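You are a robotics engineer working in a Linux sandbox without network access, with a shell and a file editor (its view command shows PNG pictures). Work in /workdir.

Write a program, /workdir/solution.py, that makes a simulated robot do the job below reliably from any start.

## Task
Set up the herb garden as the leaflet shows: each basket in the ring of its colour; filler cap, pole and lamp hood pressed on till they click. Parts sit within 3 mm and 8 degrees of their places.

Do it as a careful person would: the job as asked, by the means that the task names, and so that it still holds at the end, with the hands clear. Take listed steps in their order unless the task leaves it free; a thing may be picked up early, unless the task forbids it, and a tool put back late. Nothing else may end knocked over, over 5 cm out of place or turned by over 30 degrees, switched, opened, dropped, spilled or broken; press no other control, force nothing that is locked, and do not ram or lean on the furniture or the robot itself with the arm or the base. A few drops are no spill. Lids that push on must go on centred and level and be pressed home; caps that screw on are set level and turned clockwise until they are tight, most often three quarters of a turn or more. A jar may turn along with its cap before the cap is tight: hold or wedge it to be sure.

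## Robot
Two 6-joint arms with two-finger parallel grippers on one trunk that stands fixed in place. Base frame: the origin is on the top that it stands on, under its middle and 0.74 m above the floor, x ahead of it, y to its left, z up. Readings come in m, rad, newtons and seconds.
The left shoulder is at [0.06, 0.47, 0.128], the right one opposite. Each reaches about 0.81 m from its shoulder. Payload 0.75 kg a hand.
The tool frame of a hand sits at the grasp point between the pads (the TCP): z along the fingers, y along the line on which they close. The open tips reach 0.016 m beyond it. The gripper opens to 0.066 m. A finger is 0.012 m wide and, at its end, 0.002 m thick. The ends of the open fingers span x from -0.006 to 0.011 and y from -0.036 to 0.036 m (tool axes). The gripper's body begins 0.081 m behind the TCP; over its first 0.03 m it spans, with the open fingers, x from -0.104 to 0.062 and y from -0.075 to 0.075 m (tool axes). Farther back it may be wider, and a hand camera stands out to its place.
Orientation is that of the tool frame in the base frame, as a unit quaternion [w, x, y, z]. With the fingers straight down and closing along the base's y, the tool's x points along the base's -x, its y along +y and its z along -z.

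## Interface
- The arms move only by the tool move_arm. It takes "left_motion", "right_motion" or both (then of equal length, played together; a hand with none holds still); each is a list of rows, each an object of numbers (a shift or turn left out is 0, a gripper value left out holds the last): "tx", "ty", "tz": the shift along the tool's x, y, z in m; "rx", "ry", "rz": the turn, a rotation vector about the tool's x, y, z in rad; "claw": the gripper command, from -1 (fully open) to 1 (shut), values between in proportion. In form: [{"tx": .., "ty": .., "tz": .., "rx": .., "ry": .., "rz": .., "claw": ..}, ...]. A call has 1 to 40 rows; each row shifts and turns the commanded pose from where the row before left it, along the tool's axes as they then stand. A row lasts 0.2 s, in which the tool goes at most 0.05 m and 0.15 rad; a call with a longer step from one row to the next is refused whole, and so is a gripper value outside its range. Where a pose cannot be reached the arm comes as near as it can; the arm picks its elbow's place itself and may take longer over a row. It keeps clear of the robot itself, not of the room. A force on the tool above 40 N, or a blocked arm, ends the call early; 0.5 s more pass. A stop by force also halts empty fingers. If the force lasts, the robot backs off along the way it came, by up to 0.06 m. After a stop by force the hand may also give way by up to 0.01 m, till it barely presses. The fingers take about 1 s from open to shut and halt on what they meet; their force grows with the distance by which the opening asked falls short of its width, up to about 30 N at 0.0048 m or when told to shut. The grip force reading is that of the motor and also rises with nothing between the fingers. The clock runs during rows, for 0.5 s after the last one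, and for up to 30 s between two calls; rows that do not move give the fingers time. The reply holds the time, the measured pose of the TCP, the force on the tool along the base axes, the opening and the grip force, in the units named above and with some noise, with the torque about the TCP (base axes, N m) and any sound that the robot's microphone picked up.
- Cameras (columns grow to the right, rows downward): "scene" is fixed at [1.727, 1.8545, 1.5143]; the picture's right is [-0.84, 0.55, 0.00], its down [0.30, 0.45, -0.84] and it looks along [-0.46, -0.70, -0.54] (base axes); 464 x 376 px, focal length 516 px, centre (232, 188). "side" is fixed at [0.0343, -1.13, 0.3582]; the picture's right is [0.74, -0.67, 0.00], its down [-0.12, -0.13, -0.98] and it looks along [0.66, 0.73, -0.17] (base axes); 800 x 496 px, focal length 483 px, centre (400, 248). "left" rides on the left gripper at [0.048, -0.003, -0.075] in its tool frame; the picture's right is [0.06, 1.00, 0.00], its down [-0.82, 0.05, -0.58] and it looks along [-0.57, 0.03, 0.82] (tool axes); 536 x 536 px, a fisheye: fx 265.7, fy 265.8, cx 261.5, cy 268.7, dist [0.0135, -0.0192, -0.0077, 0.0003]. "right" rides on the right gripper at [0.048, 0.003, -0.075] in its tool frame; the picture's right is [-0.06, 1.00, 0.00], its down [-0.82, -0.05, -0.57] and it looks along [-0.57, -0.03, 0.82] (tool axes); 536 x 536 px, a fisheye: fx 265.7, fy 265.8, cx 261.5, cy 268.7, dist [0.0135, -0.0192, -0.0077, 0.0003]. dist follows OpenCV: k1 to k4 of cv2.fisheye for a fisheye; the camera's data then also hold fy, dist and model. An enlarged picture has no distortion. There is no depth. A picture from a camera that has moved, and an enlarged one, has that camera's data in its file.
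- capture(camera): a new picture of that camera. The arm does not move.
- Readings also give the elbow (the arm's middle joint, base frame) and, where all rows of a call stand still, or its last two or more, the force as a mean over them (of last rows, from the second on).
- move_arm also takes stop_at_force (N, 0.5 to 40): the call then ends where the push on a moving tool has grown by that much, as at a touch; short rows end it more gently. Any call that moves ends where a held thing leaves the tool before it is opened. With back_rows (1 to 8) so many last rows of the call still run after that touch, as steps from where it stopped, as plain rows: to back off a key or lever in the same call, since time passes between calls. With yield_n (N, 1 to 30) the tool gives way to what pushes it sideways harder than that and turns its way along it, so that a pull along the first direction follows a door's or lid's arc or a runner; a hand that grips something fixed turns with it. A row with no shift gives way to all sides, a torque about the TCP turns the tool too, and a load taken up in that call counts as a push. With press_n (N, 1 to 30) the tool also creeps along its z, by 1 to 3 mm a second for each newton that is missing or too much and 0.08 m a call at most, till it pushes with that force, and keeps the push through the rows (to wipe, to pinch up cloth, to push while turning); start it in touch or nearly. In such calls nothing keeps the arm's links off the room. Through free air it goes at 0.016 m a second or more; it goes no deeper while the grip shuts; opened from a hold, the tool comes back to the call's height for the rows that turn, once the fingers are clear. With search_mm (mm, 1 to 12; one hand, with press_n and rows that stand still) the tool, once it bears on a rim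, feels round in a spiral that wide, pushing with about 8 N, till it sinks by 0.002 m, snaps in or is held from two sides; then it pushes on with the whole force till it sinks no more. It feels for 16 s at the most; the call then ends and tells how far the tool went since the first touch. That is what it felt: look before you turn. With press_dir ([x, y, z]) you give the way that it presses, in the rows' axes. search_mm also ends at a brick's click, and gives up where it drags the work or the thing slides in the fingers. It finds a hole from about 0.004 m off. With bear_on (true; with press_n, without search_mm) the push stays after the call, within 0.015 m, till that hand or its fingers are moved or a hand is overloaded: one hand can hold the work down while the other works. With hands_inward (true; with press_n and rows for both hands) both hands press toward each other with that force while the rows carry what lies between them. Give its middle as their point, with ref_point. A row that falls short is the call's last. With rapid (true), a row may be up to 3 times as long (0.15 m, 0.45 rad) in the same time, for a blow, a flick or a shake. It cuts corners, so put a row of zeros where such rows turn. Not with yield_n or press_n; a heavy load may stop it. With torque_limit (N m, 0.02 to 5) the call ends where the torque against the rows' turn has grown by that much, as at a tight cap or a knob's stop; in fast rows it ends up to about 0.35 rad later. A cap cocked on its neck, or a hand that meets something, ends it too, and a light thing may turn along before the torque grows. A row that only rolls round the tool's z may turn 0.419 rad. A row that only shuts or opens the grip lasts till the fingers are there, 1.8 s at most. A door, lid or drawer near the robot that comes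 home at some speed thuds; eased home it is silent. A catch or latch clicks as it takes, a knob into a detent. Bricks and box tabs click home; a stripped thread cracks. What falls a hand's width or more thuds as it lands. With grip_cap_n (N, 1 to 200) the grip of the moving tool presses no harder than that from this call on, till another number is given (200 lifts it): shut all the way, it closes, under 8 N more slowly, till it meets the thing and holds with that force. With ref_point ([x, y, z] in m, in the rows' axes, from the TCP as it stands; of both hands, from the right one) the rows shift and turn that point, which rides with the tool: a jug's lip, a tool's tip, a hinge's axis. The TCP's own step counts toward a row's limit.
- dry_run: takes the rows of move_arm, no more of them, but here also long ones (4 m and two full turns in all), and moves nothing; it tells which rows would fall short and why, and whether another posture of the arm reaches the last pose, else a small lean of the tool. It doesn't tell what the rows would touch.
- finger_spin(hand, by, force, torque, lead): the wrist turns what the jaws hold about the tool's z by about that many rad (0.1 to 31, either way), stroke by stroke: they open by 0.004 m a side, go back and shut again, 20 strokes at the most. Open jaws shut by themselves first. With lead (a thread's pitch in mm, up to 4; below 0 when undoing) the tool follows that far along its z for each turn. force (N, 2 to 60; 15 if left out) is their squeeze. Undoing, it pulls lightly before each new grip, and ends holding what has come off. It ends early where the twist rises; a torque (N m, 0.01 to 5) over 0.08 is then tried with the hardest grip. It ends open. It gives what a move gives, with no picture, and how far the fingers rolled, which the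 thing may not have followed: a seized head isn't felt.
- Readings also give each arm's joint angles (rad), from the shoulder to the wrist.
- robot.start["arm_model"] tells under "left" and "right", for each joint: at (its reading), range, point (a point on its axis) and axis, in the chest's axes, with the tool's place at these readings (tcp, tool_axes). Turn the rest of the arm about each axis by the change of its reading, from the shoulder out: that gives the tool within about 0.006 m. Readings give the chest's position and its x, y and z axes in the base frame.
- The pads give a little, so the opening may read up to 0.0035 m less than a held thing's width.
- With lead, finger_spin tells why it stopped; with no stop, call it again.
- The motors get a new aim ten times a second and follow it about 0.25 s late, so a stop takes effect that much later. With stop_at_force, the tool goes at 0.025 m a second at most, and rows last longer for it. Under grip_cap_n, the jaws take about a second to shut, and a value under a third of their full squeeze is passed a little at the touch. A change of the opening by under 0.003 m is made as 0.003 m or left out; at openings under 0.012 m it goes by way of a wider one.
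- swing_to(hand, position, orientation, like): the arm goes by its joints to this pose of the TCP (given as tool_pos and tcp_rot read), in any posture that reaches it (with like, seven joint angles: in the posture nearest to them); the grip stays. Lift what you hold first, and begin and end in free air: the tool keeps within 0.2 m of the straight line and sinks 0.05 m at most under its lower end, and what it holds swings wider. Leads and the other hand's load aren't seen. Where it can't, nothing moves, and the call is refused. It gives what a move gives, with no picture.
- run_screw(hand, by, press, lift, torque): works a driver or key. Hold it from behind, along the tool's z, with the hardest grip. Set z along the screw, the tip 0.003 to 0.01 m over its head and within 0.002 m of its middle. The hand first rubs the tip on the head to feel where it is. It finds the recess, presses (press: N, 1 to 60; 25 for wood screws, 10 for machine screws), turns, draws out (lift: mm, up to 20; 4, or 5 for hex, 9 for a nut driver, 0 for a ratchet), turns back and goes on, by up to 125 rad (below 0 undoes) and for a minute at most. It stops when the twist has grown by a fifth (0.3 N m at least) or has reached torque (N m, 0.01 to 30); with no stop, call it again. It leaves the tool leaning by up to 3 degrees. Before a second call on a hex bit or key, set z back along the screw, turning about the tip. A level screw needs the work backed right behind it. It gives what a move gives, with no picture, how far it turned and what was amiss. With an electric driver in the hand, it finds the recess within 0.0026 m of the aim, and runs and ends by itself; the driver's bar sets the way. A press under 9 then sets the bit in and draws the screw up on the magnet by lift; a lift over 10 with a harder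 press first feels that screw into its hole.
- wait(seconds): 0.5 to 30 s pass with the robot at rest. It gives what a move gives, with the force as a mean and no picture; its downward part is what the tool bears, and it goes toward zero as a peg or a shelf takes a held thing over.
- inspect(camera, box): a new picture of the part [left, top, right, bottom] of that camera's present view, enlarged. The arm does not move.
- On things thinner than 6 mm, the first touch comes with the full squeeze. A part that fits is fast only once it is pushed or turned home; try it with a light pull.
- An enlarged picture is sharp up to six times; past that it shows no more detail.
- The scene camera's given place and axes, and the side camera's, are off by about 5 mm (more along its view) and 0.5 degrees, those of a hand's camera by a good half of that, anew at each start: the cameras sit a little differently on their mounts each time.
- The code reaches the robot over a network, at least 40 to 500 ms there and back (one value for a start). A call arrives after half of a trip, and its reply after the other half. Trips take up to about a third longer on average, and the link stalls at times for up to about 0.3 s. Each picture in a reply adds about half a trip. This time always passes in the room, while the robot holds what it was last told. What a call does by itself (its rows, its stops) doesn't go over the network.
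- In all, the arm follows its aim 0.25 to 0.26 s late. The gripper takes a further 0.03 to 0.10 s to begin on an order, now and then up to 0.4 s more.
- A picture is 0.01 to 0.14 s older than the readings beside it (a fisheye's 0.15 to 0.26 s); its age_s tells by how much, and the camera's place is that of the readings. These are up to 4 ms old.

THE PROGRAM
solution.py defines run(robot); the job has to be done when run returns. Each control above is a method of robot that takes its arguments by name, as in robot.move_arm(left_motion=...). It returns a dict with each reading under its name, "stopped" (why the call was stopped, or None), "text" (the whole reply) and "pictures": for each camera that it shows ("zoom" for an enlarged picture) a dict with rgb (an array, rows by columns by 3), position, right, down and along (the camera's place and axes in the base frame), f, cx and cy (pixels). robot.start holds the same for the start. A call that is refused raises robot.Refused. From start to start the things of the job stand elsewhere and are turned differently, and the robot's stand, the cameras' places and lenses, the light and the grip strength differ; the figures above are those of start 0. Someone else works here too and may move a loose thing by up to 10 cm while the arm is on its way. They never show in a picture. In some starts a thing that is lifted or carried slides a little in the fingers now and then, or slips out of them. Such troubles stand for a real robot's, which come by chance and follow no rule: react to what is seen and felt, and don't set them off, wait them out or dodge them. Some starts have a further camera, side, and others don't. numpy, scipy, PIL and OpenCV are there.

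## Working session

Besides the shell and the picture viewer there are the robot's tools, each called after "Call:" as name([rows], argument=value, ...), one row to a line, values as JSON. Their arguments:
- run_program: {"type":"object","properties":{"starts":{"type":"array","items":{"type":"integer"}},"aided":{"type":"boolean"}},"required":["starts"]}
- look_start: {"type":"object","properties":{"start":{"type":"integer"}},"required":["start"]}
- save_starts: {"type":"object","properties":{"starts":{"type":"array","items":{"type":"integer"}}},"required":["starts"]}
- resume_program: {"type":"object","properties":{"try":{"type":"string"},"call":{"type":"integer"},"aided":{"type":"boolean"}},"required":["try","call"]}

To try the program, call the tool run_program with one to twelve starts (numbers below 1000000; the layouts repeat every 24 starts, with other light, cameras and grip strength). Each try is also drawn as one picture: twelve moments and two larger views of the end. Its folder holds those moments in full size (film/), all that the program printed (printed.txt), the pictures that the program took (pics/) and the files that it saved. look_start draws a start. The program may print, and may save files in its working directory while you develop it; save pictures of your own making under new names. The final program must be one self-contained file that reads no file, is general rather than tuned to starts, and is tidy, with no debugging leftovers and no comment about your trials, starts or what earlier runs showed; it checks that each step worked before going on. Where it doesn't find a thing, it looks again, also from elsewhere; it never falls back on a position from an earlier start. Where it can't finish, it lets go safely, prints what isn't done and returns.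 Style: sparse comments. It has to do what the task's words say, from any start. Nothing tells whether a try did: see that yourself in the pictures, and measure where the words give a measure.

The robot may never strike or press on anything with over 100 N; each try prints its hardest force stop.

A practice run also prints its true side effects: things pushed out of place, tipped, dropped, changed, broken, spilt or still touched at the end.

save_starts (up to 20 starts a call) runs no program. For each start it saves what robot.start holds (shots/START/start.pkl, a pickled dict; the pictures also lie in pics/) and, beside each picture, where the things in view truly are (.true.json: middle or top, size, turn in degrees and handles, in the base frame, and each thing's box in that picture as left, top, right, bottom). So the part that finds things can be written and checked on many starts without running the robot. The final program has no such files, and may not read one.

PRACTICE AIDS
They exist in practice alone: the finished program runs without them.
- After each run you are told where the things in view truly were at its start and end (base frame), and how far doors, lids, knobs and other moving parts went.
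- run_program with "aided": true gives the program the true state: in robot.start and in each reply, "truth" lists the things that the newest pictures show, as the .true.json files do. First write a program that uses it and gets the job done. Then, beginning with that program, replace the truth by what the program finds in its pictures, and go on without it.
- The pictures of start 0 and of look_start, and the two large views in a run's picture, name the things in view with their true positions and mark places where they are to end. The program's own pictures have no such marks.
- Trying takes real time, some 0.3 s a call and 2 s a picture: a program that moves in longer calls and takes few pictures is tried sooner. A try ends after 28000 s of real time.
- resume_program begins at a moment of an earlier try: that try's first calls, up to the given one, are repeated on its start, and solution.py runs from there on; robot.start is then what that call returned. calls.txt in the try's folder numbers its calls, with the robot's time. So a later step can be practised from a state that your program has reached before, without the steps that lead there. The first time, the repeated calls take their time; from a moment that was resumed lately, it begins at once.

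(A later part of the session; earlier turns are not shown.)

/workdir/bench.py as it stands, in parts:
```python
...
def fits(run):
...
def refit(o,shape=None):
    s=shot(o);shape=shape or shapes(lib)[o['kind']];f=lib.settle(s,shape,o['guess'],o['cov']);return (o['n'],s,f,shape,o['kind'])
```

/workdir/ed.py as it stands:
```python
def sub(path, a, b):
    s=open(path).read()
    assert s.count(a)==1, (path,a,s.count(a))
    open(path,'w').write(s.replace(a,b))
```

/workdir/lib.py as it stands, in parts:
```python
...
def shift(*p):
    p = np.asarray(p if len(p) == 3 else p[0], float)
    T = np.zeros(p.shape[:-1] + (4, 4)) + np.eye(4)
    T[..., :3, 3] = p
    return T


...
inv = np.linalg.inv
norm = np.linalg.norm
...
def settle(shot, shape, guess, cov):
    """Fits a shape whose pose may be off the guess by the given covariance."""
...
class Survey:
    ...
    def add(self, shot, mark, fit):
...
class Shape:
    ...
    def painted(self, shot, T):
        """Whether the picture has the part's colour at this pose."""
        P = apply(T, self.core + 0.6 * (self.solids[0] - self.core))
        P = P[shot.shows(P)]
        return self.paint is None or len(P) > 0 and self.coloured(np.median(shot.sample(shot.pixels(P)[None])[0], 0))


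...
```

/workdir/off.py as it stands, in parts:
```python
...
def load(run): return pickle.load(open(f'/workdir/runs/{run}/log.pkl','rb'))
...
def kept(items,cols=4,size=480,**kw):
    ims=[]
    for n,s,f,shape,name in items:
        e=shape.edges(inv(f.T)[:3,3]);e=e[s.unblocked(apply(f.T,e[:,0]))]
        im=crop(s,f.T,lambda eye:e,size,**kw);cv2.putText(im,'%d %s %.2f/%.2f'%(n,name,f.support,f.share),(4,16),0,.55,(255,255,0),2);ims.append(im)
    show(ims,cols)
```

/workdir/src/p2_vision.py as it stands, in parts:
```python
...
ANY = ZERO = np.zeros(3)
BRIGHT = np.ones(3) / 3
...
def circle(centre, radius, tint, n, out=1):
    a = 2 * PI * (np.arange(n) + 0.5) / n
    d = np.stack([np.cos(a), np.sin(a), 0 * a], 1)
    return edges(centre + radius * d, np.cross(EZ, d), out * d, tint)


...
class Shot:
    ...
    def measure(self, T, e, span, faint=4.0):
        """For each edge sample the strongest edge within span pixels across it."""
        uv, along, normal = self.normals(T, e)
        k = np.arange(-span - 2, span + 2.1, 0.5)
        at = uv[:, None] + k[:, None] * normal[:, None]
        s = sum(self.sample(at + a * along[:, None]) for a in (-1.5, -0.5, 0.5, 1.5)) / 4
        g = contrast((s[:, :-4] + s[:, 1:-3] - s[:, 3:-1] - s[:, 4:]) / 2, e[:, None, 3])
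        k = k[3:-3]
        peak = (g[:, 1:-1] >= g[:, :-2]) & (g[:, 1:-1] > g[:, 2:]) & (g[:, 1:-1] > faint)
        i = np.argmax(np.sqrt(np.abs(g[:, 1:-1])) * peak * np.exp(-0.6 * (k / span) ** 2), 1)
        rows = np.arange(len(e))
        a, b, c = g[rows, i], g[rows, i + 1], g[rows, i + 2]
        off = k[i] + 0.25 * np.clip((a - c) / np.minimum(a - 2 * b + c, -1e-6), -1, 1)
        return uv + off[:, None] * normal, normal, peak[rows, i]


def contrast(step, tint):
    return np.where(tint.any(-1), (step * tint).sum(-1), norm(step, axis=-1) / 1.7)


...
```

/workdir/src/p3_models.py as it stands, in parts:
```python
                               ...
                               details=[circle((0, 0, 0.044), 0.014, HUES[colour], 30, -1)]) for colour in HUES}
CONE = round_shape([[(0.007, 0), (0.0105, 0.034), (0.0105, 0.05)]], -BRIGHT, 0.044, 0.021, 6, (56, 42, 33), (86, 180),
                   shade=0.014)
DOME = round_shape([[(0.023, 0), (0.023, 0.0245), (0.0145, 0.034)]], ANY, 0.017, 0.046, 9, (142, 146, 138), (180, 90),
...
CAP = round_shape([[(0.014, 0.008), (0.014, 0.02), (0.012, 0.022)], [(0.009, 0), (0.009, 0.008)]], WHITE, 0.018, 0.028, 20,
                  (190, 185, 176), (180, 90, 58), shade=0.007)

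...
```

```bash
cd /workdir && cat src/p7_job.py dev.py bench.py off.py rp.py build.py ed.py
```

```text
# ---------------------------------------------------------------- the job

LOOKOUTS = {
    ("right", "right"): [(0.36, -0.36, 0.20, 20, 5), (0.33, -0.25, 0.17, -15, 30), (0.45, -0.27, 0.16, 75, 25),
                         (0.50, -0.20, 0.19, 25, 14), (0.49, -0.30, 0.19, 5, 12)],
    ("right", "middle"): [(0.42, -0.08, 0.20, 60, 30)],
    ("left", "left"): [(0.42, 0.44, 0.25, -35, 15), (0.45, 0.57, 0.25, -35, 30), (0.38, 0.32, 0.19, 35, 25),
                       (0.50, 0.36, 0.22, 5, 15)],
    ("left", "middle"): [(0.43, 0.14, 0.23, -40, 10), (0.40, 0.24, 0.20, -70, 30), (0.48, 0.12, 0.17, -15, 25)]}
AREAS = {"right": (np.array([0.5, -0.25]), (0.2, 0.25)), "left": (np.array([0.5, 0.42]), (0.2, 0.22)),
         "middle": (np.array([0.5, 0.1]), (0.15, 0.15))}
STEPS = ("pump", "deck", "baskets", "cones", "domes", "filler cap", "pole", "lamp hood")


class Job(Hands):
    def __init__(self, robot):
        super().__init__(robot)
        self.seats, self.undone = {}, list(STEPS)

    def find_landmark(self, arm, shots, name, shape, area):
        """Finds a large part in one of the shots, or else in further ones, and calibrates by the others."""
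        centre, half = AREAS[area]
        further = (self.make_way(arm) or self.view(arm, pose) for aside in (0, -0.1, 0.1)
                   for pose in self.vantages(arm, np.r_[centre + [-0.05, aside], 0], 0.33, (0, 0.7, -0.7)))
        for first in itertools.chain(shots, further):
            thing = self.landmark(first, name, shape, centre, half)
            if thing:
                for shot in shots:
                    if shot is not first:
                        self.learn(shot, thing)
                return thing
        raise Stuck(f"the {name} is not to be seen")

    def take_stock(self):
        left, right = self.arms["left"], self.arms["right"]
        shots = {}
        for (side, area), lookouts in LOOKOUTS.items():
            self.make_way(self.arms[side])
            shots[side, area] = [self.view(self.arms[side], posture(*at)) for at in lookouts]
        for side in SIDE:
            self.learn_fingers(shots[side, side][0])
        self.deck = self.find_landmark(right, shots["right", "right"], "deck", DECK, "right")
        self.hood = self.find_landmark(left, shots["left", "left"], "lamp hood", HOOD, "left")
        self.tank = self.find_landmark(left, shots["left", "middle"], "tank", TANK, "middle")
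        self.things = [self.deck, self.hood, self.tank]
        self.learn(shots["right", "middle"][0], self.tank)
        for thing in self.things:
            thing.move(self.survey.mark(thing.mark))
        near = {"right": shots["right", "right"][2:], "left": shots["left", "left"]}

        def several(name, shape, side, count=1):
            found = self.discover(near[side], shape, *AREAS[side], shape.stances[0])[:count]
            things = [Thing(name, shape, T) for _, T in found]
            while len(things) < count:
                things.append(Thing(name, shape, flat(*AREAS[side][0], 0)))
                things[-1].lost = True
            self.things += things
            return things[0]

        self.baskets = {colour: several(colour + " basket", shape, "right") for colour, shape in BASKETS.items()}
        several("cone", CONE, "right", 5)
        several("pump", PUMP, "left")
        several("dome", DOME, "left", 5)
        self.pole = several("pole", POLE, "left")
        several("filler cap", CAP, "left")

    def lay_out(self):
        """The seats of all parts, and the places at which each arm reaches the tank well."""
        tank, deck = self.tank, self.deck
        mouth, aside = Thing("socket", MOUTH, shift(SOCKET), tank), (0.035, 0, 0.01)
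        self.seats = dict(zip(STEPS, [
            [Seat(PUMP, tank, shift(0, 0, 0.004), 0.009, 0.001, (0, 0, 0.09))],
            [Seat(DECK, tank, shift(0, 0, 0.079), 0.012, 0.0)],
            [Seat(BASKETS[colour], deck, shift(at - 0.034 * EZ), 0.034, 0.002) for colour, at in RINGS.items()],
            [Seat(CONE, basket, shift(0, 0, 0.004), 0.04, 0.012) for basket in self.baskets.values()],
            [Seat(DOME, deck, shift(at), 0.011, 0.0005, (0, 0, 0.03)) for at in RINGS.values()],
            [Seat(CAP, deck, shift(FILLER - 0.008 * EZ), 0.008, 0.001, knob=0.022 * EZ)],
            [Seat(POLE, mouth, shift(0, 0, -0.031), 0.031, 0.002, aside, 0.162 * EZ)],
            [Seat(HOOD, self.pole, shift(0, 0, 0.137), 0.025, 0.002, aside, 0.03 * EZ)]]))
        self.laid = np.concatenate([apply(thing.pose, thing.shape.cloud)[:, :2] for thing in self.things if thing is not tank])
        y = self.laid[:, 1]
        low, high = y[y < tank.pose[1, 3]].max(), y[y > tank.pose[1, 3]].min() - 0.015
        self.stations = {"middle": flat(0.465, (low + high) / 2, 0), "right": flat(0.45, max(0.015, low + 0.09), 0),
                         "left": flat(0.44, min(0.14, high - 0.11), 0)}
        dbg("stations", low, high)  #D

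    def seek(self, thing):
        """Looks for a lost thing, standing or toppled: first nearby, then all over the table."""
        shape, last = thing.shape, np.clip(thing.centre * [1, 1, 0], [0.3, -0.7, 0], [0.62, 0.7, 0])
        stances = shape.stances
        if thing is self.garden:
            stances = [shift(0, 0, thing.pose[2, 3])]
        elif self.garden is self.deck:
            stances = stances + [raised(T, self.deck.pose[2, 3] - TRAY / 2) for T in stances]
        table = sorted(grid([0.33, 0.57], np.arange(-0.6, 0.7, 0.24), [0]), key=lambda at: norm(at - last))
        for turn_away, centre in [(0, last), (0.45, last)] + [(0, at) for at in table]:
            arm = self.arms["left" if centre[1] > 0.03 or thing is self.garden else "right"]
            self.make_way(arm)
            swings = turn_away + np.array([0, 0.9, -0.9])
            shots = [self.view(arm, pose) for pose in self.vantages(arm, centre, 0.29, swings, (15, 25, 35))]
            found = [self.agree(shots, shape, seat.pose, shape.doubt(seat.pose, 0.003, 0.005, 0.15))
                     for seats in self.seats.values() for seat in seats if seat.shape is shape and seat.part is None]
            for stance in stances:
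                if max((score for score, _ in found), default=0) < 0.88:
                    area = (self.garden.pose[:2, 3], (0.15, 0.09)) if stance[2, 3] > 0.07 and thing is not self.garden else (centre, (0.14, 0.14))
                    found += self.discover(shots, shape, *area, stance, 0.01 if thing is self.garden else 0.08)
            score, pose = max(found, key=lambda f: f[0], default=(0, None))
            dbg("SEEK", thing.name, centre, score, pose if pose is None else np.r_[pose[:3, 3], lean_of(pose), yaw_of(pose)])  #D
            if score > 0.7:
                thing.move(pose)
                thing.lost = False
                return
        raise Stuck(f"the {thing.name} is not to be seen")

    def share_tank(self):
        """Both arms take the tank's place, so that they agree on it."""
        tank = self.tank
        tank.mark = self.survey.add_mark(levelled(tank.pose, 0), 0.005, 0.03)
        for side, swings in (("left", (0, -0.7)), ("right", (0, 0.5, -0.4))):
            arm = self.arms[side]
            self.make_way(arm)
            for pose in self.vantages(arm, tank.pose[:3, 3], 0.29, swings):
                self.learn(self.view(arm, pose), tank)

    def choose(self, arm, things, seats):
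        """The part, grip, spin and seat to go on with, if this arm has room for any; far seats come first."""
        picks = [self.ease(arm, thing.shape, thing.steady, [thing], HOVER) for thing in things]
        options = []
        for seat in seats:
            there = self.ease(arm, seat.shape, raised(seat.pose, seat.drop), [seat.base, *things], seat.entry + 0.01).max(0)
            for thing, pick in zip(things, picks):
                if thing.shape is seat.shape:
                    score = np.minimum(pick.max(0), there) + 0.1 * (pick.max(0) + there)
                    k = score.argmax()
                    far = norm(seat.pose[:3, 3] - SHOULDER[arm.side])
                    options.append((score[k] * np.exp(4 * np.sign(score[k]) * (far - 0.6)), (thing, k, pick[:, k].argmax(), seat)))
        score, choice = max(options, key=lambda option: option[0])
        dbg("  choose", arm.side, score)  #D
        return choice if score > USABLE else None

    def restage(self, thing, seat):
        """Puts a part down on the bare table in a way that brings it nearer to its seat."""
        shape, arms = thing.shape, list(self.arms.values())
        taken = np.concatenate([apply(other.pose, other.shape.cloud)[:, :2] for other in self.things if other is not thing])
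        margin = max(shape.size, shape.height / 2)
        spots = [at for at in grid(np.arange(0.34, 0.6, 0.06), np.arange(-0.6, 0.7, 0.04))
                 if norm(self.laid - at, axis=1).min() > margin + 0.04 and norm(taken - at, axis=1).min() > margin + 0.03]
        spots.sort(key=lambda at: norm(at - thing.centre[:2]))
        stops = [flat(*at, -stance_lift(k), yaw) @ stance for at in spots[:24:3] for k, stance in enumerate(shape.stances)
                 if stance[2, 2] > -0.5 for yaw in (np.arange(8) * PI / 4 if k or shape.turns else [0])]
        if not stops:
            raise Stuck(f"there is no room to turn the {thing.name}")
        here = np.array([self.ease(arm, shape, thing.steady, [thing], HOVER) for arm in arms])
        there = np.array([self.ease(arm, shape, raised(seat.pose, seat.drop), [seat.base, thing], seat.entry).max(0) for arm in arms])
        held = np.array([[self.ease(arm, shape, T, [thing], HOVER).max(0) for arm in arms] for T in stops])
        onward = np.minimum(held, there).max((1, 2))
        between = np.minimum(held[:, None], held).max((2, 3))
        onward = np.maximum(onward, np.minimum(between, onward).max(1) - 0.005)
        score = np.minimum(here.max(1), held)
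        score = np.minimum(score, onward[:, None, None]) + 0.05 * score
        stop, a, k = np.unravel_index(score.argmax(), score.shape)
        dbg("RESTAGE", thing.name, score.max(), len(stops), lean_of(stops[stop]))  #D
        if score.max() < 2 * USABLE:
            raise Stuck(f"there is no way to take the {thing.name}")
        self.carry(arms[a], thing, k, here[a, :, k].argmax(), Seat(shape, None, stops[stop], 0.015, 0.001))

    def advance(self, arm, seats):
        """Brings one more part into its seat."""
        empty = [seat for seat in seats if seat.part is None]
        things = [thing for thing in self.things if thing.base is None and any(thing.shape is seat.shape for seat in empty)]
        for thing, seat in itertools.product(things, empty):
            if thing.shape is seat.shape and norm(thing.pose[:3, 3] - seat.pose[:3, 3]) < 0.02 and seat.holds(thing.pose):
                seat.part = thing
                return thing.put(seat.pose, seat.base)
        for arm in sorted(self.arms.values(), key=lambda other: other is not arm):
            choice = self.choose(arm, things, empty)
            if choice:
                thing, _, _, seat = choice
                self.carry(arm, *choice)
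                seat.part = thing
                if seat.knob is None:
                    self.confirm(arm, seat, arm.look())
                return
        self.restage(things[0], next(seat for seat in empty if seat.shape is things[0].shape))

    def recover(self, arm):
        """Empties the hand and takes it clear: a load is put back, one that has slipped out counts as lost."""
        thing = arm.load
        if thing:
            arm.rest(1.0)
            if thing is not self.tank and arm.gap > max(arm.width - 0.005, 0.002):
                with contextlib.suppress(Setback):
                    arm.rise()
                    return self.place(arm, arm.home)
                with contextlib.suppress(Setback):
                    lowest = apply(thing.pose, thing.shape.cloud)[:, 2].min()
                    arm.glide(raised(arm.pose, -lowest), 0.03, free=False, stop_at_force=8)
            thing.lost = True
            self.release(arm, thing.pose)
        elif self.room(arm, arm.pose[None], OPEN)[0] < 0.02:
            arm.grip(opening(arm.gap))
            arm.rise()

    def carry_out(self, step, side, station):
        arm, seats = self.arms[side], self.seats[step]
        for _ in range(len(seats) + 10):
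            try:
                for thing in self.things:
                    if thing.lost:
                        self.seek(thing)
                if all(seat.done for seat in seats):
                    if len(seats) > 1:
                        self.review(arm, seats)
                    return self.undone.remove(step)
                self.drag(self.stations[station], self.stations["middle"])
                if step == "deck":
                    self.share_tank()
                if any(seat.part is None for seat in seats):
                    self.advance(arm, seats)
                else:
                    self.press(arm, seats[0])
            except Setback as setback:
                print(f"Trying again: {setback}.")
                dbg("SETBACK", setback)  #D
                self.clear_hands()
        raise Stuck(f"too many setbacks with the {step}")

    def review(self, arm, seats):
        """Makes sure that no part of a step has been pushed out by a later one."""
        self.make_way(arm)
        for pose in self.vantages(arm, self.deck.centre, 0.24):
            shot = self.view(arm, pose)
            for seat in seats:
                self.confirm(arm, seat, shot)

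    def clear_hands(self):
        for arm in self.arms.values():
            with contextlib.suppress(Setback):
                self.recover(arm)

    def work(self):
        self.take_stock()
        for thing in self.things:
            if thing.lost:
                self.seek(thing)
        self.lay_out()
        self.carry_out("pump", "left", "middle")
        for step in STEPS[1:4]:
            self.carry_out(step, "right", "right")
        for step in STEPS[4:]:
            self.carry_out(step, "left", "left")


def stance_lift(k):
    return TRAY / 2 if k else TRAY


def run(robot):
    job = Job(robot)
    try:
        job.work()
    except (Stuck, Setback, robot.Refused) as trouble:
        print(f"Stopped: {trouble}. Not done: {', '.join(job.undone)}.")
        dbg("STOPPED", trouble)  #D
        job.clear_hands()
    for arm in job.arms.values():
        with contextlib.suppress(Setback, robot.Refused):
            job.park(arm)


# ---------------------------------------------------------------- development harness
import pickle as _pickle, os as _os, time as _time, traceback as _tb, json as _json
np.set_printoptions(linewidth=200, suppress=True, precision=4)


_out = []
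LOG = None
_print = print


def dbg(*a):
    _out.append("%4d " % (len(LOG.log) - 1 if LOG else 0) + " ".join(str(x.round(4)) if isinstance(x, np.ndarray) else "%.3g" % x if isinstance(x, float) else str(x) for x in a))
    if ECHO:
        _print(_out[-1])


ECHO = False
KEPT = None


def keep(shot, fit, thing):
    if KEPT is not None:
        KEPT.append((len(LOG.log) - 1 if LOG else 0, copy.copy(shot), fit, getattr(thing, "shape", thing), getattr(thing, "name", "")))


def _strip(r):
    r = dict(r)
    if r.get("pictures"):
        r["pictures"] = {k: {a: (cv2.imencode(".png", b)[1] if a == "rgb" and b.ndim == 3 else b) for a, b in p.items()}
                         for k, p in r["pictures"].items() if k in ("left", "right", "zoom")}
    r.pop("arm_model", None)
    return r


def _dress(r):
    r = dict(r)
    if r.get("pictures"):
        r["pictures"] = {k: {a: (cv2.imdecode(b, 1) if a == "rgb" else b) for a, b in p.items()} for k, p in r["pictures"].items()}
    return r


class EndOfLog(BaseException):
    pass


class Logged:
    """Logs every call; replays an older log first."""
        pass

    def __init__(self, robot, old=None, upto=None):
        self.live, self.old = robot, (old or [])[:None if upto is None else upto + 1]
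        if robot is not None:
            self.Refused = robot.Refused
        self.log = [self.old[0] if old else ("start", {}, _strip(robot.start))]
        self.start = _dress(self.log[0][2])
        self.last = self.start

    def __getattr__(self, name):
        def call(**kw):
            n = len(self.log)
            if n < len(self.old):
                entry = self.old[n]
                if entry[0] != name:
                    print("REPLAY DIVERGED at", n, entry[0], name)
                    raise EndOfLog()
            elif self.live is None:
                raise EndOfLog()
            else:
                try:
                    entry = (name, kw, _strip(getattr(self.live, name)(**kw)))
                except self.Refused as e:
                    entry = (name, kw, str(e))
            self.log.append(entry)
            if isinstance(entry[2], str):
                dbg("REFUSED", name, entry[2])
                raise self.Refused(entry[2])
            r = entry[2]
            extra = [l for l in r["text"].split("\n") if l.strip() and not l.startswith(("left_", "right_", "clock", "chest", "truth", "left joints allow", "right joints allow"))]
            if name not in ("capture", "inspect") and (extra or r.get("stopped")):
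                dbg(name, r.get("stopped"), " | ".join(extra)[:400])
            if "clock" in r:
                self.last = r
            return _dress(r)
        return call


_main = globals().get("run")


def run(robot):
    global LOG
    LOG = Logged(robot, *((_pickle.load(open(RESUME[0], "rb")), RESUME[1]) if RESUME else ()))
    t0 = _time.process_time()
    try:
        _main(LOG)
    except Exception:
        print(_tb.format_exc()[-600:])
        dbg(_tb.format_exc())
    finally:
        print("cpu", round(_time.process_time() - t0), "calls", len(LOG.log))
        open("dbg.txt", "w").write("\n".join(_out) + "\n")
        _pickle.dump(LOG.log, open("log.pkl", "wb"))


RESUME = None
"""fits(run): every settle() call of a run as (call, shapename, shot, guess, cov, oldfit, camera), in terms of the current lib"""
import sys,os,pickle,copy
sys.path.insert(0,'/workdir')
import rp,off,lib
from off import np,cv2
def shapes(m):
    d={k:getattr(m,k) for k in 'TANK DECK HOOD POLE PUMP MOUTH CONE DOME CAP'.split()};d.update(m.BASKETS);return d
def fits(run):
    f=f'/tmp/fits_{run}.pkl'
    if not os.path.exists(f):
        out=[];S={}
        def patch(m):
            names={id(v):k for k,v in shapes(m).items()};old=m.Scene.fit
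            def fit(self,shot,shape,pose,cov,itself=None):
                r=old(self,shot,shape,pose,cov,itself)
                if itself is not None:
                    n=len(m.LOG.log)-1;cam=self.survey.camera(shot)
                    d={k:v for k,v in shot.__dict__.items() if k not in('rgb','depth','border')}
                    key=(shot.q.tobytes(),shot.side)
                    if key not in S: S[key]=(cv2.imencode('.png',shot.rgb.astype(np.uint8))[1],cv2.imencode('.png',(np.minimum(shot.depth,.255)*1000).astype(np.uint8))[1])
                    out.append(dict(n=n,kind=names[id(shape)],shot=d,key=key,guess=np.linalg.inv(cam)@pose,cov=cov,T=r.T,support=r.support,share=r.share,cam=cam,held=any(a.load is itself for a in self.arms.values())))
                return r
            m.Scene.fit=fit;m.print=lambda *a:None;m.KEPT=None
        rp.replay(run,patch=patch);pickle.dump((out,S),open(f,'wb'))
    out,S=pickle.load(open(f,'rb'))
    for o in out: o['run']=run;o['img']=S[o['key']]
    return out
def shot(o):
    s=lib.Shot.__new__(lib.Shot);s.__dict__.update(o['shot']);s.rgb=cv2.imdecode(o['img'][0],1).astype(np.float32)
    d=cv2.imdecode(o['img'][1],0);s.depth=np.where(d==255,9,d/1000);return s
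def refit(o,shape=None):
    s=shot(o);shape=shape or shapes(lib)[o['kind']];f=lib.settle(s,shape,o['guess'],o['cov']);return (o['n'],s,f,shape,o['kind'])
from lib import *
import pickle,json,glob
from PIL import Image
np.set_printoptions(linewidth=200,suppress=True)
def show(ims,cols,out='/tmp/m.png'):
    h=max(i.shape[0] for i in ims);w=max(i.shape[1] for i in ims);rows=-(-len(ims)//cols)
    m=np.zeros((rows*h,cols*w,3),np.uint8)
    for k,i in enumerate(ims): m[k//cols*h:k//cols*h+i.shape[0],k%cols*w:k%cols*w+i.shape[1]]=i
    cv2.imwrite(out,m[...,::-1])
def load(run): return pickle.load(open(f'/workdir/runs/{run}/log.pkl','rb'))
def rpose(r,h):
    q=r[h+'_tcp_rot'];T=shift(r[h+'_tool_pos']);T[:3,:3]=Rotation.from_quat([*q[1:],q[0]]).as_matrix();return T
def mounts(s):
    st=pickle.load(open(f'/workdir/shots/{s%24}/start.pkl','rb'))
    return {h:inv(rpose(st,h))@Shot(st['pictures'][h]).read for h in SIDE}
def mkshot(pic,h,sv,gap=.066):
    s=Shot(pic);s.side=h;s.q=backward(h,s.read@inv(sv.mounts[h]));s.gap=gap
    s.blockers=[apply(inv(sv.mount(h)),f) for f in finger_solids(gap)];return s
def pic(path):
    c=json.load(open(path+'.json'));c={k:np.array(v) if isinstance(v,list) else v for k,v in c.items()};c['rgb']=np.array(Image.open(path+'.png').convert('RGB'));return c
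def draw(sh,T,e,scale=1,im=None,col=(255,0,255),all=False,gamma=1):
    if im is None: im=cv2.resize((255*(np.clip(sh.rgb,0,255)/255)**gamma).astype(np.uint8),None,fx=scale,fy=scale,interpolation=cv2.INTER_CUBIC)
    if callable(e): e=e(inv(T)[:3,3])
    P=apply(T,e[:,0] if e.ndim==3 else e)
    if not all: P=P[sh.shows(P)]
    for u in sh.pixels(P)*scale:
        if abs(u).max()<5000: cv2.circle(im,(int(u[0]*16-8),int(u[1]*16-8)),14,col,-1,cv2.LINE_AA,4)
    return im
def rect(sh,T,w,h,res,step=.01,gamma=1):
    "plane z=0 of T (camera frame)"
    A,B=np.meshgrid(np.arange(-w/2,w/2,res)+res/2,np.arange(h/2,-h/2,-res)-res/2)
    im=(255*(np.clip(sh.sample(sh.pixels(apply(T,np.stack([A,B,0*A],-1)))),0,255)/255)**gamma).astype(np.uint8)
    H,W=im.shape[:2]
    for k in range(-40,41):
        if not step: break
        x=int(round(W/2+k*step/res));y=int(round(H/2+k*step/res));col=(255,0,0) if k%5==0 else (0,255,255)
        if 0<=x<W: im[::6,x]=col
        if 0<=y<H: im[y,::6]=col
    return im
def logshots(run,sv=None):
    L=pickle.load(open(f'/workdir/runs/{run}/log.pkl','rb'))
    def dress(p): return {a:(cv2.imdecode(b,1) if a=='rgb' else b) for a,b in p.items()}
    st=dict(L[0][2]);st['pictures']={k:dress(p) for k,p in st['pictures'].items()}
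    if sv is None: sv=Survey({h:mount_of(st,h) for h in SIDE})
    class R: start=st
    arms={h:Arm(R,h,sv) for h in SIDE};out=[]
    for n,(name,kw,r) in enumerate(L):
        if isinstance(r,str): continue
        if 'clock' in r:
            for a in arms.values(): a.hear(r)
        if name in('capture','inspect'):
            h=kw['camera'];s=Shot(dress(r['pictures'][h if name=='capture' else 'zoom']));a=arms[h]
            s.side,s.q,s.gap,s.n,s.truth=h,a.q,a.gap,n,r.get('truth');s.other=arms['left' if h=='right' else 'right'].q
            out.append(s)
    return sv,out
def fing(s,sv): return s.behind([apply(inv(sv.mount(s.side)),f) for f in finger_solids(s.gap)])
def crop(sh,T,model,size=536,pad=20,span=3,gamma=1):
    "enlarged view of a fit: green ok, red off by >1px, blue no edge; picture turned upright"
    e=model(inv(T)[:3,3]);e=e[sh.shows(apply(T,e[:,0]))]
    if len(e)==0: return np.zeros((size,size,3),np.uint8)
    uv=sh.pixels(apply(T,e[:,0]));f,n,ok=sh.measure(T,e,span);r=((f-uv)*n).sum(1)
    c=(uv.min(0)+uv.max(0))/2;w=(uv.max(0)-uv.min(0)).max()+2*pad;k=size/w
    M=np.array([[-k,0,size/2+k*(c[0]-.5)-.5],[0,-k,size/2+k*(c[1]-.5)-.5]])
    im=cv2.warpAffine((255*(np.clip(sh.rgb,0,255)/255)**gamma).astype(np.uint8),M,(size,size),flags=cv2.INTER_CUBIC)
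    for u,o,x in zip(uv,ok,r):
        p=size/2-k*(u-c)-.5;cv2.circle(im,(int(p[0]*16),int(p[1]*16)),22,(0,0,255) if not o else (0,255,0) if abs(x)<1 else (255,0,0),-1,cv2.LINE_AA,4)
    return im
def kept(items,cols=4,size=480,**kw):
    ims=[]
    for n,s,f,shape,name in items:
        e=shape.edges(inv(f.T)[:3,3]);e=e[s.unblocked(apply(f.T,e[:,0]))]
        im=crop(s,f.T,lambda eye:e,size,**kw);cv2.putText(im,'%d %s %.2f/%.2f'%(n,name,f.support,f.share),(4,16),0,.55,(255,255,0),2);ims.append(im)
    show(ims,cols)
"""python3 rp.py RUN [calls or name filter] : replays a run with its own (or -lib: the current) code and draws fits"""
import sys,os,types,pickle,glob
sys.path.insert(0,'/workdir')
import off
from off import np
def replay(run,current=False,upto=None,echo=False,patch=None):
    d=f'/workdir/runs/{run}';n=run.split('_')[0]
    src='/workdir/lib.py' if current else (d+'/solution.py' if os.path.exists(d+'/solution.py') else f'/workdir/old/{n}.py')
    m=types.ModuleType('m');exec(compile(open(src).read(),src,'exec'),m.__dict__)
    m.KEPT=[];m.ECHO=echo;m.LOG=m.Logged(None,pickle.load(open(d+'/log.pkl','rb')),upto)
    if patch: patch(m)
    job=m.Job(m.LOG)
    try: job.work()
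    except m.EndOfLog: pass
    except Exception as e: print('ended:',repr(e))
    return m,job
if __name__=='__main__':
    a=sys.argv[2:];cur='-lib' in a;a=[x for x in a if x!='-lib']
    calls=[int(x) for x in a if x.isdigit()];names=[x for x in a if not x.isdigit()]
    m,job=replay(sys.argv[1],cur,max(calls) if calls else None)
    K=[k for k in m.KEPT if (not calls or k[0] in calls) and (not names or any(x in k[4] for x in names))]
    off.kept(K,4 if len(K)<=12 else 6,440 if len(K)<=12 else 300,gamma=.75)
import glob,sys,re
src=''.join(open(f).read() for f in sorted(glob.glob('/workdir/src/p*.py')))
clean=''.join(l for l in src.splitlines(True) if not l.rstrip().endswith('#D'))
open('/workdir/lib.py','w').write(src+open('/workdir/dev.py').read())
if sys.argv[1:]==['final']: open('/workdir/solution.py','w').write(clean)
elif sys.argv[1:]: open('/workdir/solution.py','w').write(src+''.join(open(f).read() if f.endswith('.py') else '\n'+f+'\n' for f in sys.argv[1:]))
def sub(path, a, b):
    s=open(path).read()
    assert s.count(a)==1, (path,a,s.count(a))
    open(path,'w').write(s.replace(a,b))
```

```bash
cd /workdir && export OMP_NUM_THREADS=1 && cat > a.py <<'E'
import bench,off,lib
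items=[]
for run,lo,hi,kind in (('013_start3',548,560,'CONE'),('013_start8',605,617,'CONE'),('013_start0',750,756,'CAP'),('013_start4',774,778,'CAP')):
    F=[o for o in bench.fits(run) if lo<=o['n']<=hi and o['kind']==kind]
    print(run,[(o['n'],round(o['support'],2),o['held']) for o in F])
    seen=set()
    for o in F:
        if o['n'] in seen: continue
        seen.add(o['n']);items.append(bench.refit(o))
off.kept(items[:12],4,440,gamma=.7)
E
python3 a.py
```

```text
013_start3 [(550, np.float64(0.55), False), (553, np.float64(0.58), False), (556, np.float64(0.58), False), (559, np.float64(0.48), False)]
013_start8 [(607, np.float64(0.48), False), (610, np.float64(0.56), False), (613, np.float64(0.6), False), (616, np.float64(0.35), False)]
013_start0 [(753, np.float64(0.36), True), (753, np.float64(0.52), True), (753, np.float64(0.52), True), (756, np.float64(0.89), True)]
013_start4 [(776, np.float64(0.38), True), (776, np.float64(0.4), True), (776, np.float64(0.4), True)]
```

View /tmp/m.png

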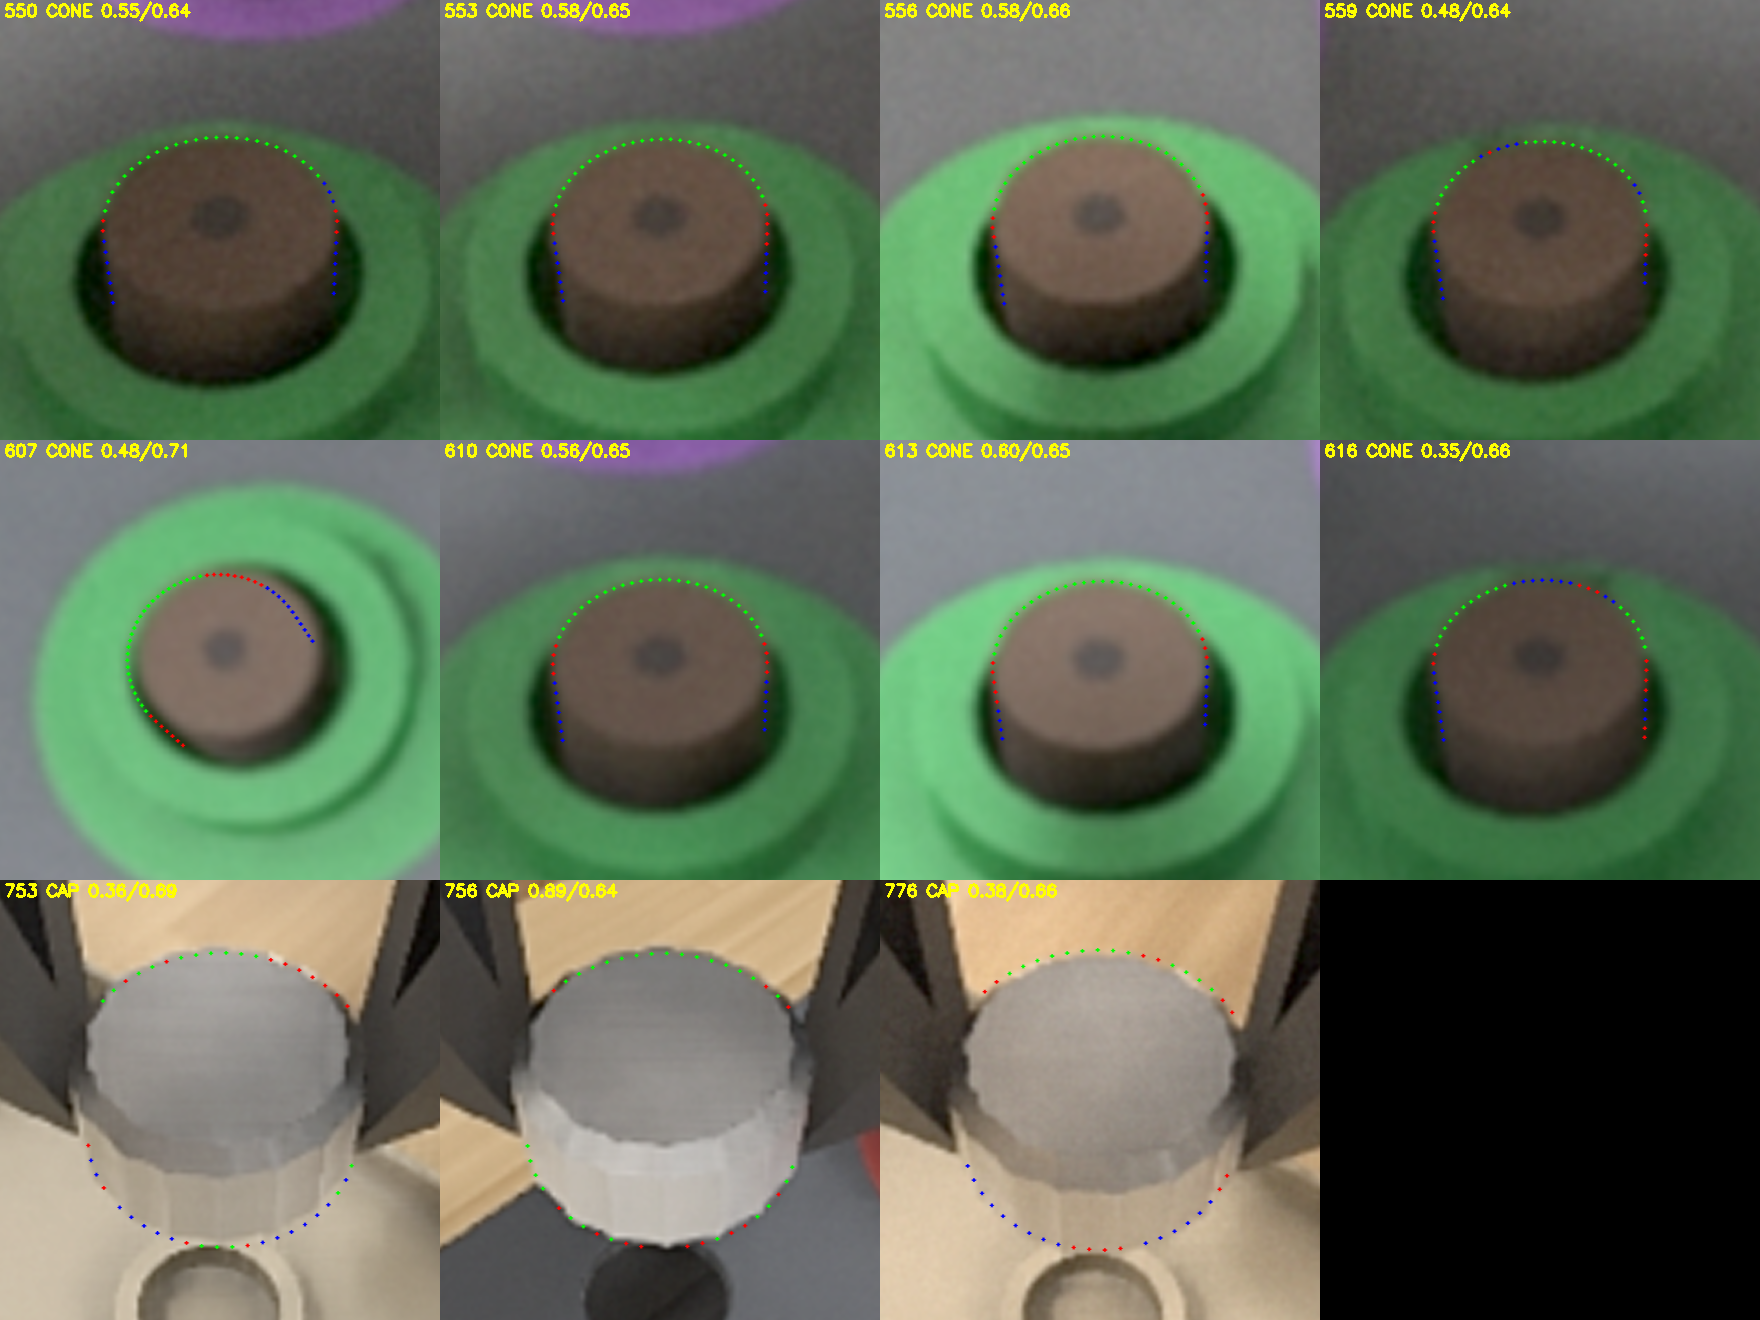

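```bash
cd /workdir && export OMP_NUM_THREADS=1 && cp lib.py /tmp/lib_old.py && cat > b.py <<'E'
import bench,off,lib,sys,collections,pickle
from off import np
rng=np.random.default_rng(0)
R=collections.defaultdict(list);N=collections.defaultdict(list);out=[]
kinds=sys.argv[2:]
for k in (0,1,2,3,4,6,7,8):
    F=bench.fits(f'013_start{k}');seen=set()
    for i,o in enumerate(F):
        kind='BASKET' if o['kind'] in lib.HUES else o['kind']
        if kinds and kind not in kinds: continue
        key=(o['n'],o['kind'],tuple(o['guess'][:3,3].round(2)))
        if key in seen or o['share']<.2: continue
        seen.add(key)
        if kind in('DECK','TANK') and i%4: continue
        n,s,f,shape,_=bench.refit(o)
        W=o['cam']@f.T;tag=kind+('_held' if o['held'] else '_in' if W[2,3]>.03 and kind!='DECK' else '')
        R[tag].append((f.support,1e3*np.linalg.norm((f.T-o['T'])[:3,3]+(f.T-o['T'])[:3,:3]@shape.core),o['support']))
        out.append((k,i,tag,f.support,f.T,f.share))
        if not o['held'] and i%3==0 and kind not in('DECK','TANK','MOUTH','HOOD'):
            a=rng.uniform(0,6.28);G=np.linalg.inv(o['cam'])@lib.shift(.035*np.cos(a),.035*np.sin(a),0)@o['cam']@o['guess']
            g=lib.settle(s,shape,G,o['cov'])
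            if g.share>.2: N[tag].append((g.support,shape.painted(s,g.T)))
for t in sorted(R):
    a=np.array(R[t]);n=np.array(N[t]) if N[t] else np.zeros((1,2))
    print('%-12s n=%4d sup p1,5,25,50 %s  <.6: %3d (old %3d) moved p50,95 %s | neg n=%d p50,90,max %s painted max %.2f'%(t,len(a),np.percentile(a[:,0],[1,5,25,50]).round(2),(a[:,0]<.6).sum(),(a[:,2]<.6).sum(),np.percentile(a[:,1],[50,95]).round(1),len(n),np.percentile(n[:,0],[50,90,100]).round(2),(n[:,0]*n[:,1]).max()))
pickle.dump(out,open(f'/tmp/bench_{sys.argv[1]}.pkl','wb'))
E
time python3 b.py old
```

```text
BASKET       n= 205 sup p1,5,25,50 [0.45 0.55 0.73 0.84]  <.6:  30 (old  30) moved p50,95 [0. 0.] | neg n=67 p50,90,max [0.08 0.17 0.29] painted max 0.24
BASKET_held  n= 113 sup p1,5,25,50 [0.03 0.04 0.47 0.65]  <.6:  46 (old  46) moved p50,95 [0. 0.] | neg n=1 p50,90,max [0. 0. 0.] painted max 0.00
BASKET_in    n=  61 sup p1,5,25,50 [0.43 0.5  0.57 0.65]  <.6:  18 (old  18) moved p50,95 [0. 0.] | neg n=21 p50,90,max [0.07 0.11 0.21] painted max 0.00
CAP          n=  15 sup p1,5,25,50 [0.76 0.77 0.91 0.96]  <.6:   0 (old   0) moved p50,95 [0. 0.] | neg n=5 p50,90,max [0.04 0.12 0.16] painted max 0.00
CAP_held     n=   8 sup p1,5,25,50 [0.36 0.36 0.58 0.7 ]  <.6:   2 (old   2) moved p50,95 [0. 0.] | neg n=1 p50,90,max [0. 0. 0.] painted max 0.00
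CAP_in       n=   8 sup p1,5,25,50 [0.86 0.89 0.96 0.97]  <.6:   0 (old   0) moved p50,95 [0. 0.] | neg n=3 p50,90,max [0.02 0.06 0.07] painted max 0.02
CONE         n= 150 sup p1,5,25,50 [0.38 0.57 0.84 0.96]  <.6:  13 (old  13) moved p50,95 [0. 0.] | neg n=43 p50,90,max [0.24 0.44 0.79] painted max 0.50
CONE_held    n=  80 sup p1,5,25,50 [0.6  0.68 0.81 0.92]  <.6:   1 (old   1) moved p50,95 [0. 0.] | neg n=1 p50,90,max [0. 0. 0.] painted max 0.00
CONE_in      n=  66 sup p1,5,25,50 [0.35 0.45 0.55 0.59]  <.6:  36 (old  36) moved p50,95 [0. 0.] | neg n=21 p50,90,max [0.14 0.25 0.39] painted max 0.20
DECK         n=  71 sup p1,5,25,50 [0.48 0.56 0.99 1.  ]  <.6:   6 (old   6) moved p50,95 [0. 0.] | neg n=1 p50,90,max [0. 0. 0.] painted max 0.00
DECK_held    n=  10 sup p1,5,25,50 [0.99 0.99 0.99 0.99]  <.6:   0 (old   0) moved p50,95 [0. 0.] | neg n=1 p50,90,max [0. 0. 0.] painted max 0.00
DOME         n=  57 sup p1,5,25,50 [0.7  0.71 0.8  0.86]  <.6:   0 (old   0) moved p50,95 [0. 0.] | neg n=17 p50,90,max [0.14 0.22 0.3 ] painted max 0.30
DOME_held    n=  40 sup p1,5,25,50 [0.74 0.86 0.91 0.95]  <.6:   0 (old   0) moved p50,95 [0. 0.] | neg n=1 p50,90,max [0. 0. 0.] painted max 0.00
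DOME_in      n=  20 sup p1,5,25,50 [0.72 0.73 0.78 0.84]  <.6:   0 (old   0) moved p50,95 [0. 0.] | neg n=6 p50,90,max [0.23 0.29 0.33] painted max 0.25
HOOD         n=  37 sup p1,5,25,50 [0.68 0.69 0.88 0.98]  <.6:   0 (old   0) moved p50,95 [0. 0.] | neg n=1 p50,90,max [0. 0. 0.] painted max 0.00
HOOD_held    n=   8 sup p1,5,25,50 [0.86 0.86 0.87 0.88]  <.6:   0 (old   0) moved p50,95 [0. 0.] | neg n=1 p50,90,max [0. 0. 0.] painted max 0.00
HOOD_in      n=   4 sup p1,5,25,50 [0.91 0.91 0.93 0.96]  <.6:   0 (old   0) moved p50,95 [0. 0.] | neg n=1 p50,90,max [0. 0. 0.] painted max 0.00
MOUTH_in     n=   4 sup p1,5,25,50 [0.79 0.79 0.8  0.81]  <.6:   0 (old   0) moved p50,95 [0. 0.] | neg n=1 p50,90,max [0. 0. 0.] painted max 0.00
POLE         n=  12 sup p1,5,25,50 [0.83 0.87 0.93 0.94]  <.6:   0 (old   0) moved p50,95 [0. 0.] | neg n=5 p50,90,max [0.25 0.44 0.47] painted max 0.47
POLE_held    n=   8 sup p1,5,25,50 [0.92 0.92 0.95 0.97]  <.6:   0 (old   0) moved p50,95 [0. 0.] | neg n=1 p50,90,max [0. 0. 0.] painted max 0.00
POLE_in      n=   6 sup p1,5,25,50 [0.74 0.76 0.85 0.89]  <.6:   0 (old   0) moved p50,95 [0. 0.] | neg n=2 p50,90,max [0.34 0.42 0.44] painted max 0.44
PUMP         n=  27 sup p1,5,25,50 [0.57 0.67 0.82 0.94]  <.6:   1 (old   1) moved p50,95 [0. 0.] | neg n=6 p50,90,max [0.18 0.31 0.34] painted max 0.15
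PUMP_held    n=  32 sup p1,5,25,50 [0.44 0.89 0.95 1.  ]  <.6:   1 (old   1) moved p50,95 [0. 0.] | neg n=1 p50,90,max [0. 0. 0.] painted max 0.00
TANK         n=  56 sup p1,5,25,50 [0.75 0.79 0.87 0.92]  <.6:   0 (old   0) moved p50,95 [0. 0.] | neg n=1 p50,90,max [0. 0. 0.] painted max 0.00
real	0m31.122s
user	0m30.984s
sys	0m0.116s
```

```bash
cd /workdir && export OMP_NUM_THREADS=1 && cat > a.py <<'E'
from ed import sub
sub('src/p2_vision.py','''        g = contrast((s[:, :-4] + s[:, 1:-3] - s[:, 3:-1] - s[:, 4:]) / 2, e[:, None, 3])
''','''        step = (s[:, :-4] + s[:, 1:-3] - s[:, 3:-1] - s[:, 4:]) / 2
        g = np.maximum(contrast(step, e[:, None, 3]), 0.45 * contrast(step, ANY))
''')
sub('src/p3_models.py','''(56, 42, 33), (86, 180),
                   shade=0.014)''','''(56, 42, 33), (86, 180),
                   shade=0.014, brinks=[circle((0, 0, 0.05), 0.0105, BRIGHT, 40, -1)])''')
sub('src/p3_models.py','''(180, 90, 58), shade=0.007)''','''(180, 90, 58), shade=0.007, brinks=[circle((0, 0, 0.022), 0.012, ANY, 40, -1)])''')
E
python3 a.py && python3 build.py && time python3 b.py new
```

```text
BASKET       n= 205 sup p1,5,25,50 [0.72 0.86 0.95 0.99]  <.6:   2 (old  30) moved p50,95 [0.1 0.7] | neg n=67 p50,90,max [0.18 0.32 0.47] painted max 0.47
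BASKET_held  n= 113 sup p1,5,25,50 [0.04 0.06 0.77 0.88]  <.6:  24 (old  46) moved p50,95 [0.2 0.6] | neg n=1 p50,90,max [0. 0. 0.] painted max 0.00
BASKET_in    n=  61 sup p1,5,25,50 [0.61 0.65 0.71 0.76]  <.6:   1 (old  18) moved p50,95 [0.1 0.5] | neg n=21 p50,90,max [0.11 0.19 0.24] painted max 0.00
CAP          n=  15 sup p1,5,25,50 [0.81 0.87 0.94 0.96]  <.6:   0 (old   0) moved p50,95 [0.1 0.4] | neg n=5 p50,90,max [0.16 0.25 0.26] painted max 0.00
CAP_held     n=   8 sup p1,5,25,50 [0.8  0.8  0.82 0.87]  <.6:   0 (old   2) moved p50,95 [0.2 0.7] | neg n=1 p50,90,max [0. 0. 0.] painted max 0.00
CAP_in       n=   8 sup p1,5,25,50 [0.81 0.81 0.84 0.87]  <.6:   0 (old   0) moved p50,95 [0.  0.1] | neg n=3 p50,90,max [0.12 0.13 0.13] painted max 0.12
CONE         n= 150 sup p1,5,25,50 [0.34 0.69 0.81 0.84]  <.6:   5 (old  13) moved p50,95 [0.  0.8] | neg n=43 p50,90,max [0.26 0.37 0.86] painted max 0.37
CONE_held    n=  80 sup p1,5,25,50 [0.55 0.58 0.75 0.84]  <.6:   5 (old   1) moved p50,95 [0.1 0.3] | neg n=1 p50,90,max [0. 0. 0.] painted max 0.00
CONE_in      n=  66 sup p1,5,25,50 [0.48 0.68 0.77 0.82]  <.6:   2 (old  36) moved p50,95 [0.2 0.5] | neg n=21 p50,90,max [0.16 0.32 0.35] painted max 0.35
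DECK         n=  71 sup p1,5,25,50 [0.49 0.59 0.99 1.  ]  <.6:   5 (old   6) moved p50,95 [0. 0.] | neg n=1 p50,90,max [0. 0. 0.] painted max 0.00
DECK_held    n=  10 sup p1,5,25,50 [0.99 0.99 0.99 0.99]  <.6:   0 (old   0) moved p50,95 [0. 0.] | neg n=1 p50,90,max [0. 0. 0.] painted max 0.00
DOME         n=  57 sup p1,5,25,50 [0.7  0.71 0.8  0.86]  <.6:   0 (old   0) moved p50,95 [0. 0.] | neg n=17 p50,90,max [0.14 0.22 0.3 ] painted max 0.30
DOME_held    n=  40 sup p1,5,25,50 [0.74 0.86 0.91 0.95]  <.6:   0 (old   0) moved p50,95 [0. 0.] | neg n=1 p50,90,max [0. 0. 0.] painted max 0.00
DOME_in      n=  20 sup p1,5,25,50 [0.72 0.73 0.78 0.84]  <.6:   0 (old   0) moved p50,95 [0. 0.] | neg n=6 p50,90,max [0.23 0.29 0.33] painted max 0.25
HOOD         n=  37 sup p1,5,25,50 [0.68 0.69 0.88 0.98]  <.6:   0 (old   0) moved p50,95 [0.  0.1] | neg n=1 p50,90,max [0. 0. 0.] painted max 0.00
HOOD_held    n=   8 sup p1,5,25,50 [0.87 0.88 0.89 0.9 ]  <.6:   0 (old   0) moved p50,95 [0. 0.] | neg n=1 p50,90,max [0. 0. 0.] painted max 0.00
HOOD_in      n=   4 sup p1,5,25,50 [0.93 0.93 0.94 0.96]  <.6:   0 (old   0) moved p50,95 [0. 0.] | neg n=1 p50,90,max [0. 0. 0.] painted max 0.00
MOUTH_in     n=   4 sup p1,5,25,50 [0.83 0.85 0.93 0.97]  <.6:   0 (old   0) moved p50,95 [0.1 0.2] | neg n=1 p50,90,max [0. 0. 0.] painted max 0.00
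POLE         n=  12 sup p1,5,25,50 [0.83 0.87 0.93 0.94]  <.6:   0 (old   0) moved p50,95 [0. 0.] | neg n=5 p50,90,max [0.25 0.44 0.47] painted max 0.47
POLE_held    n=   8 sup p1,5,25,50 [0.92 0.92 0.95 0.97]  <.6:   0 (old   0) moved p50,95 [0. 0.] | neg n=1 p50,90,max [0. 0. 0.] painted max 0.00
POLE_in      n=   6 sup p1,5,25,50 [0.74 0.76 0.85 0.89]  <.6:   0 (old   0) moved p50,95 [0. 0.] | neg n=2 p50,90,max [0.34 0.41 0.43] painted max 0.43
PUMP         n=  27 sup p1,5,25,50 [0.71 0.73 0.83 0.94]  <.6:   0 (old   1) moved p50,95 [0.  0.4] | neg n=6 p50,90,max [0.2  0.33 0.37] painted max 0.15
PUMP_held    n=  32 sup p1,5,25,50 [0.44 0.88 0.97 1.  ]  <.6:   1 (old   1) moved p50,95 [0.  0.2] | neg n=1 p50,90,max [0. 0. 0.] painted max 0.00
TANK         n=  56 sup p1,5,25,50 [0.78 0.83 0.92 0.96]  <.6:   0 (old   0) moved p50,95 [0.  0.2] | neg n=1 p50,90,max [0. 0. 0.] painted max 0.00
real	0m31.487s
user	0m31.322s
sys	0m0.156s
```

```bash
cd /workdir && export OMP_NUM_THREADS=1 && cat > a.py <<'E'
import bench,off,lib,pickle,sys
out=pickle.load(open('/tmp/bench_new.pkl','rb'))
F={k:bench.fits(f'013_start{k}') for k in (0,1,2,3,4,6,7,8)}
low=[(k,i,t,s) for k,i,t,s,T,sh in out if s<.66 and not (k==2 and t=='BASKET_held')]
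print([(k,F[k][i]['n'],t,round(float(s),2)) for k,i,t,s in low])
items=[]
for k,i,t,s in low[:30]:
    it=bench.refit(F[k][i]);items.append((k*1000+it[0],)+it[1:])
off.kept(items,6,310,gamma=.7)
E
python3 a.py
```

```text
[(0, 234, 'BASKET', 0.56), (0, 387, 'BASKET_in', 0.65), (0, 393, 'BASKET_in', 0.65), (0, 396, 'BASKET_in', 0.6), (0, 485, 'CONE_held', 0.54), (0, 507, 'CONE_held', 0.64), (0, 510, 'CONE_held', 0.58), (0, 530, 'CONE_held', 0.56), (0, 565, 'CONE_in', 0.65), (1, 340, 'CONE', 0.23), (1, 374, 'CONE', 0.63), (2, 163, 'CONE', 0.63), (3, 325, 'CONE', 0.1), (3, 391, 'BASKET_in', 0.65), (3, 520, 'CONE_held', 0.62), (3, 546, 'CONE_held', 0.55), (4, 96, 'PUMP_held', 0.24), (4, 206, 'CONE', 0.53), (4, 224, 'BASKET', 0.51), (4, 538, 'CONE_held', 0.64), (4, 559, 'CONE_held', 0.65), (4, 563, 'CONE_held', 0.58), (6, 194, 'DECK', 0.53), (6, 223, 'DECK', 0.4), (6, 275, 'DECK', 0.6), (6, 327, 'DECK', 0.58), (6, 379, 'DECK', 0.52), (6, 431, 'DECK', 0.6), (8, 213, 'CONE', 0.49), (8, 260, 'CONE', 0.46), (8, 429, 'BASKET_in', 0.61), (8, 438, 'BASKET_in', 0.65), (8, 541, 'CONE_held', 0.61), (8, 594, 'CONE_held', 0.62), (8, 616, 'CONE_in', 0.58), (8, 657, 'CONE_in', 0.27)]
```

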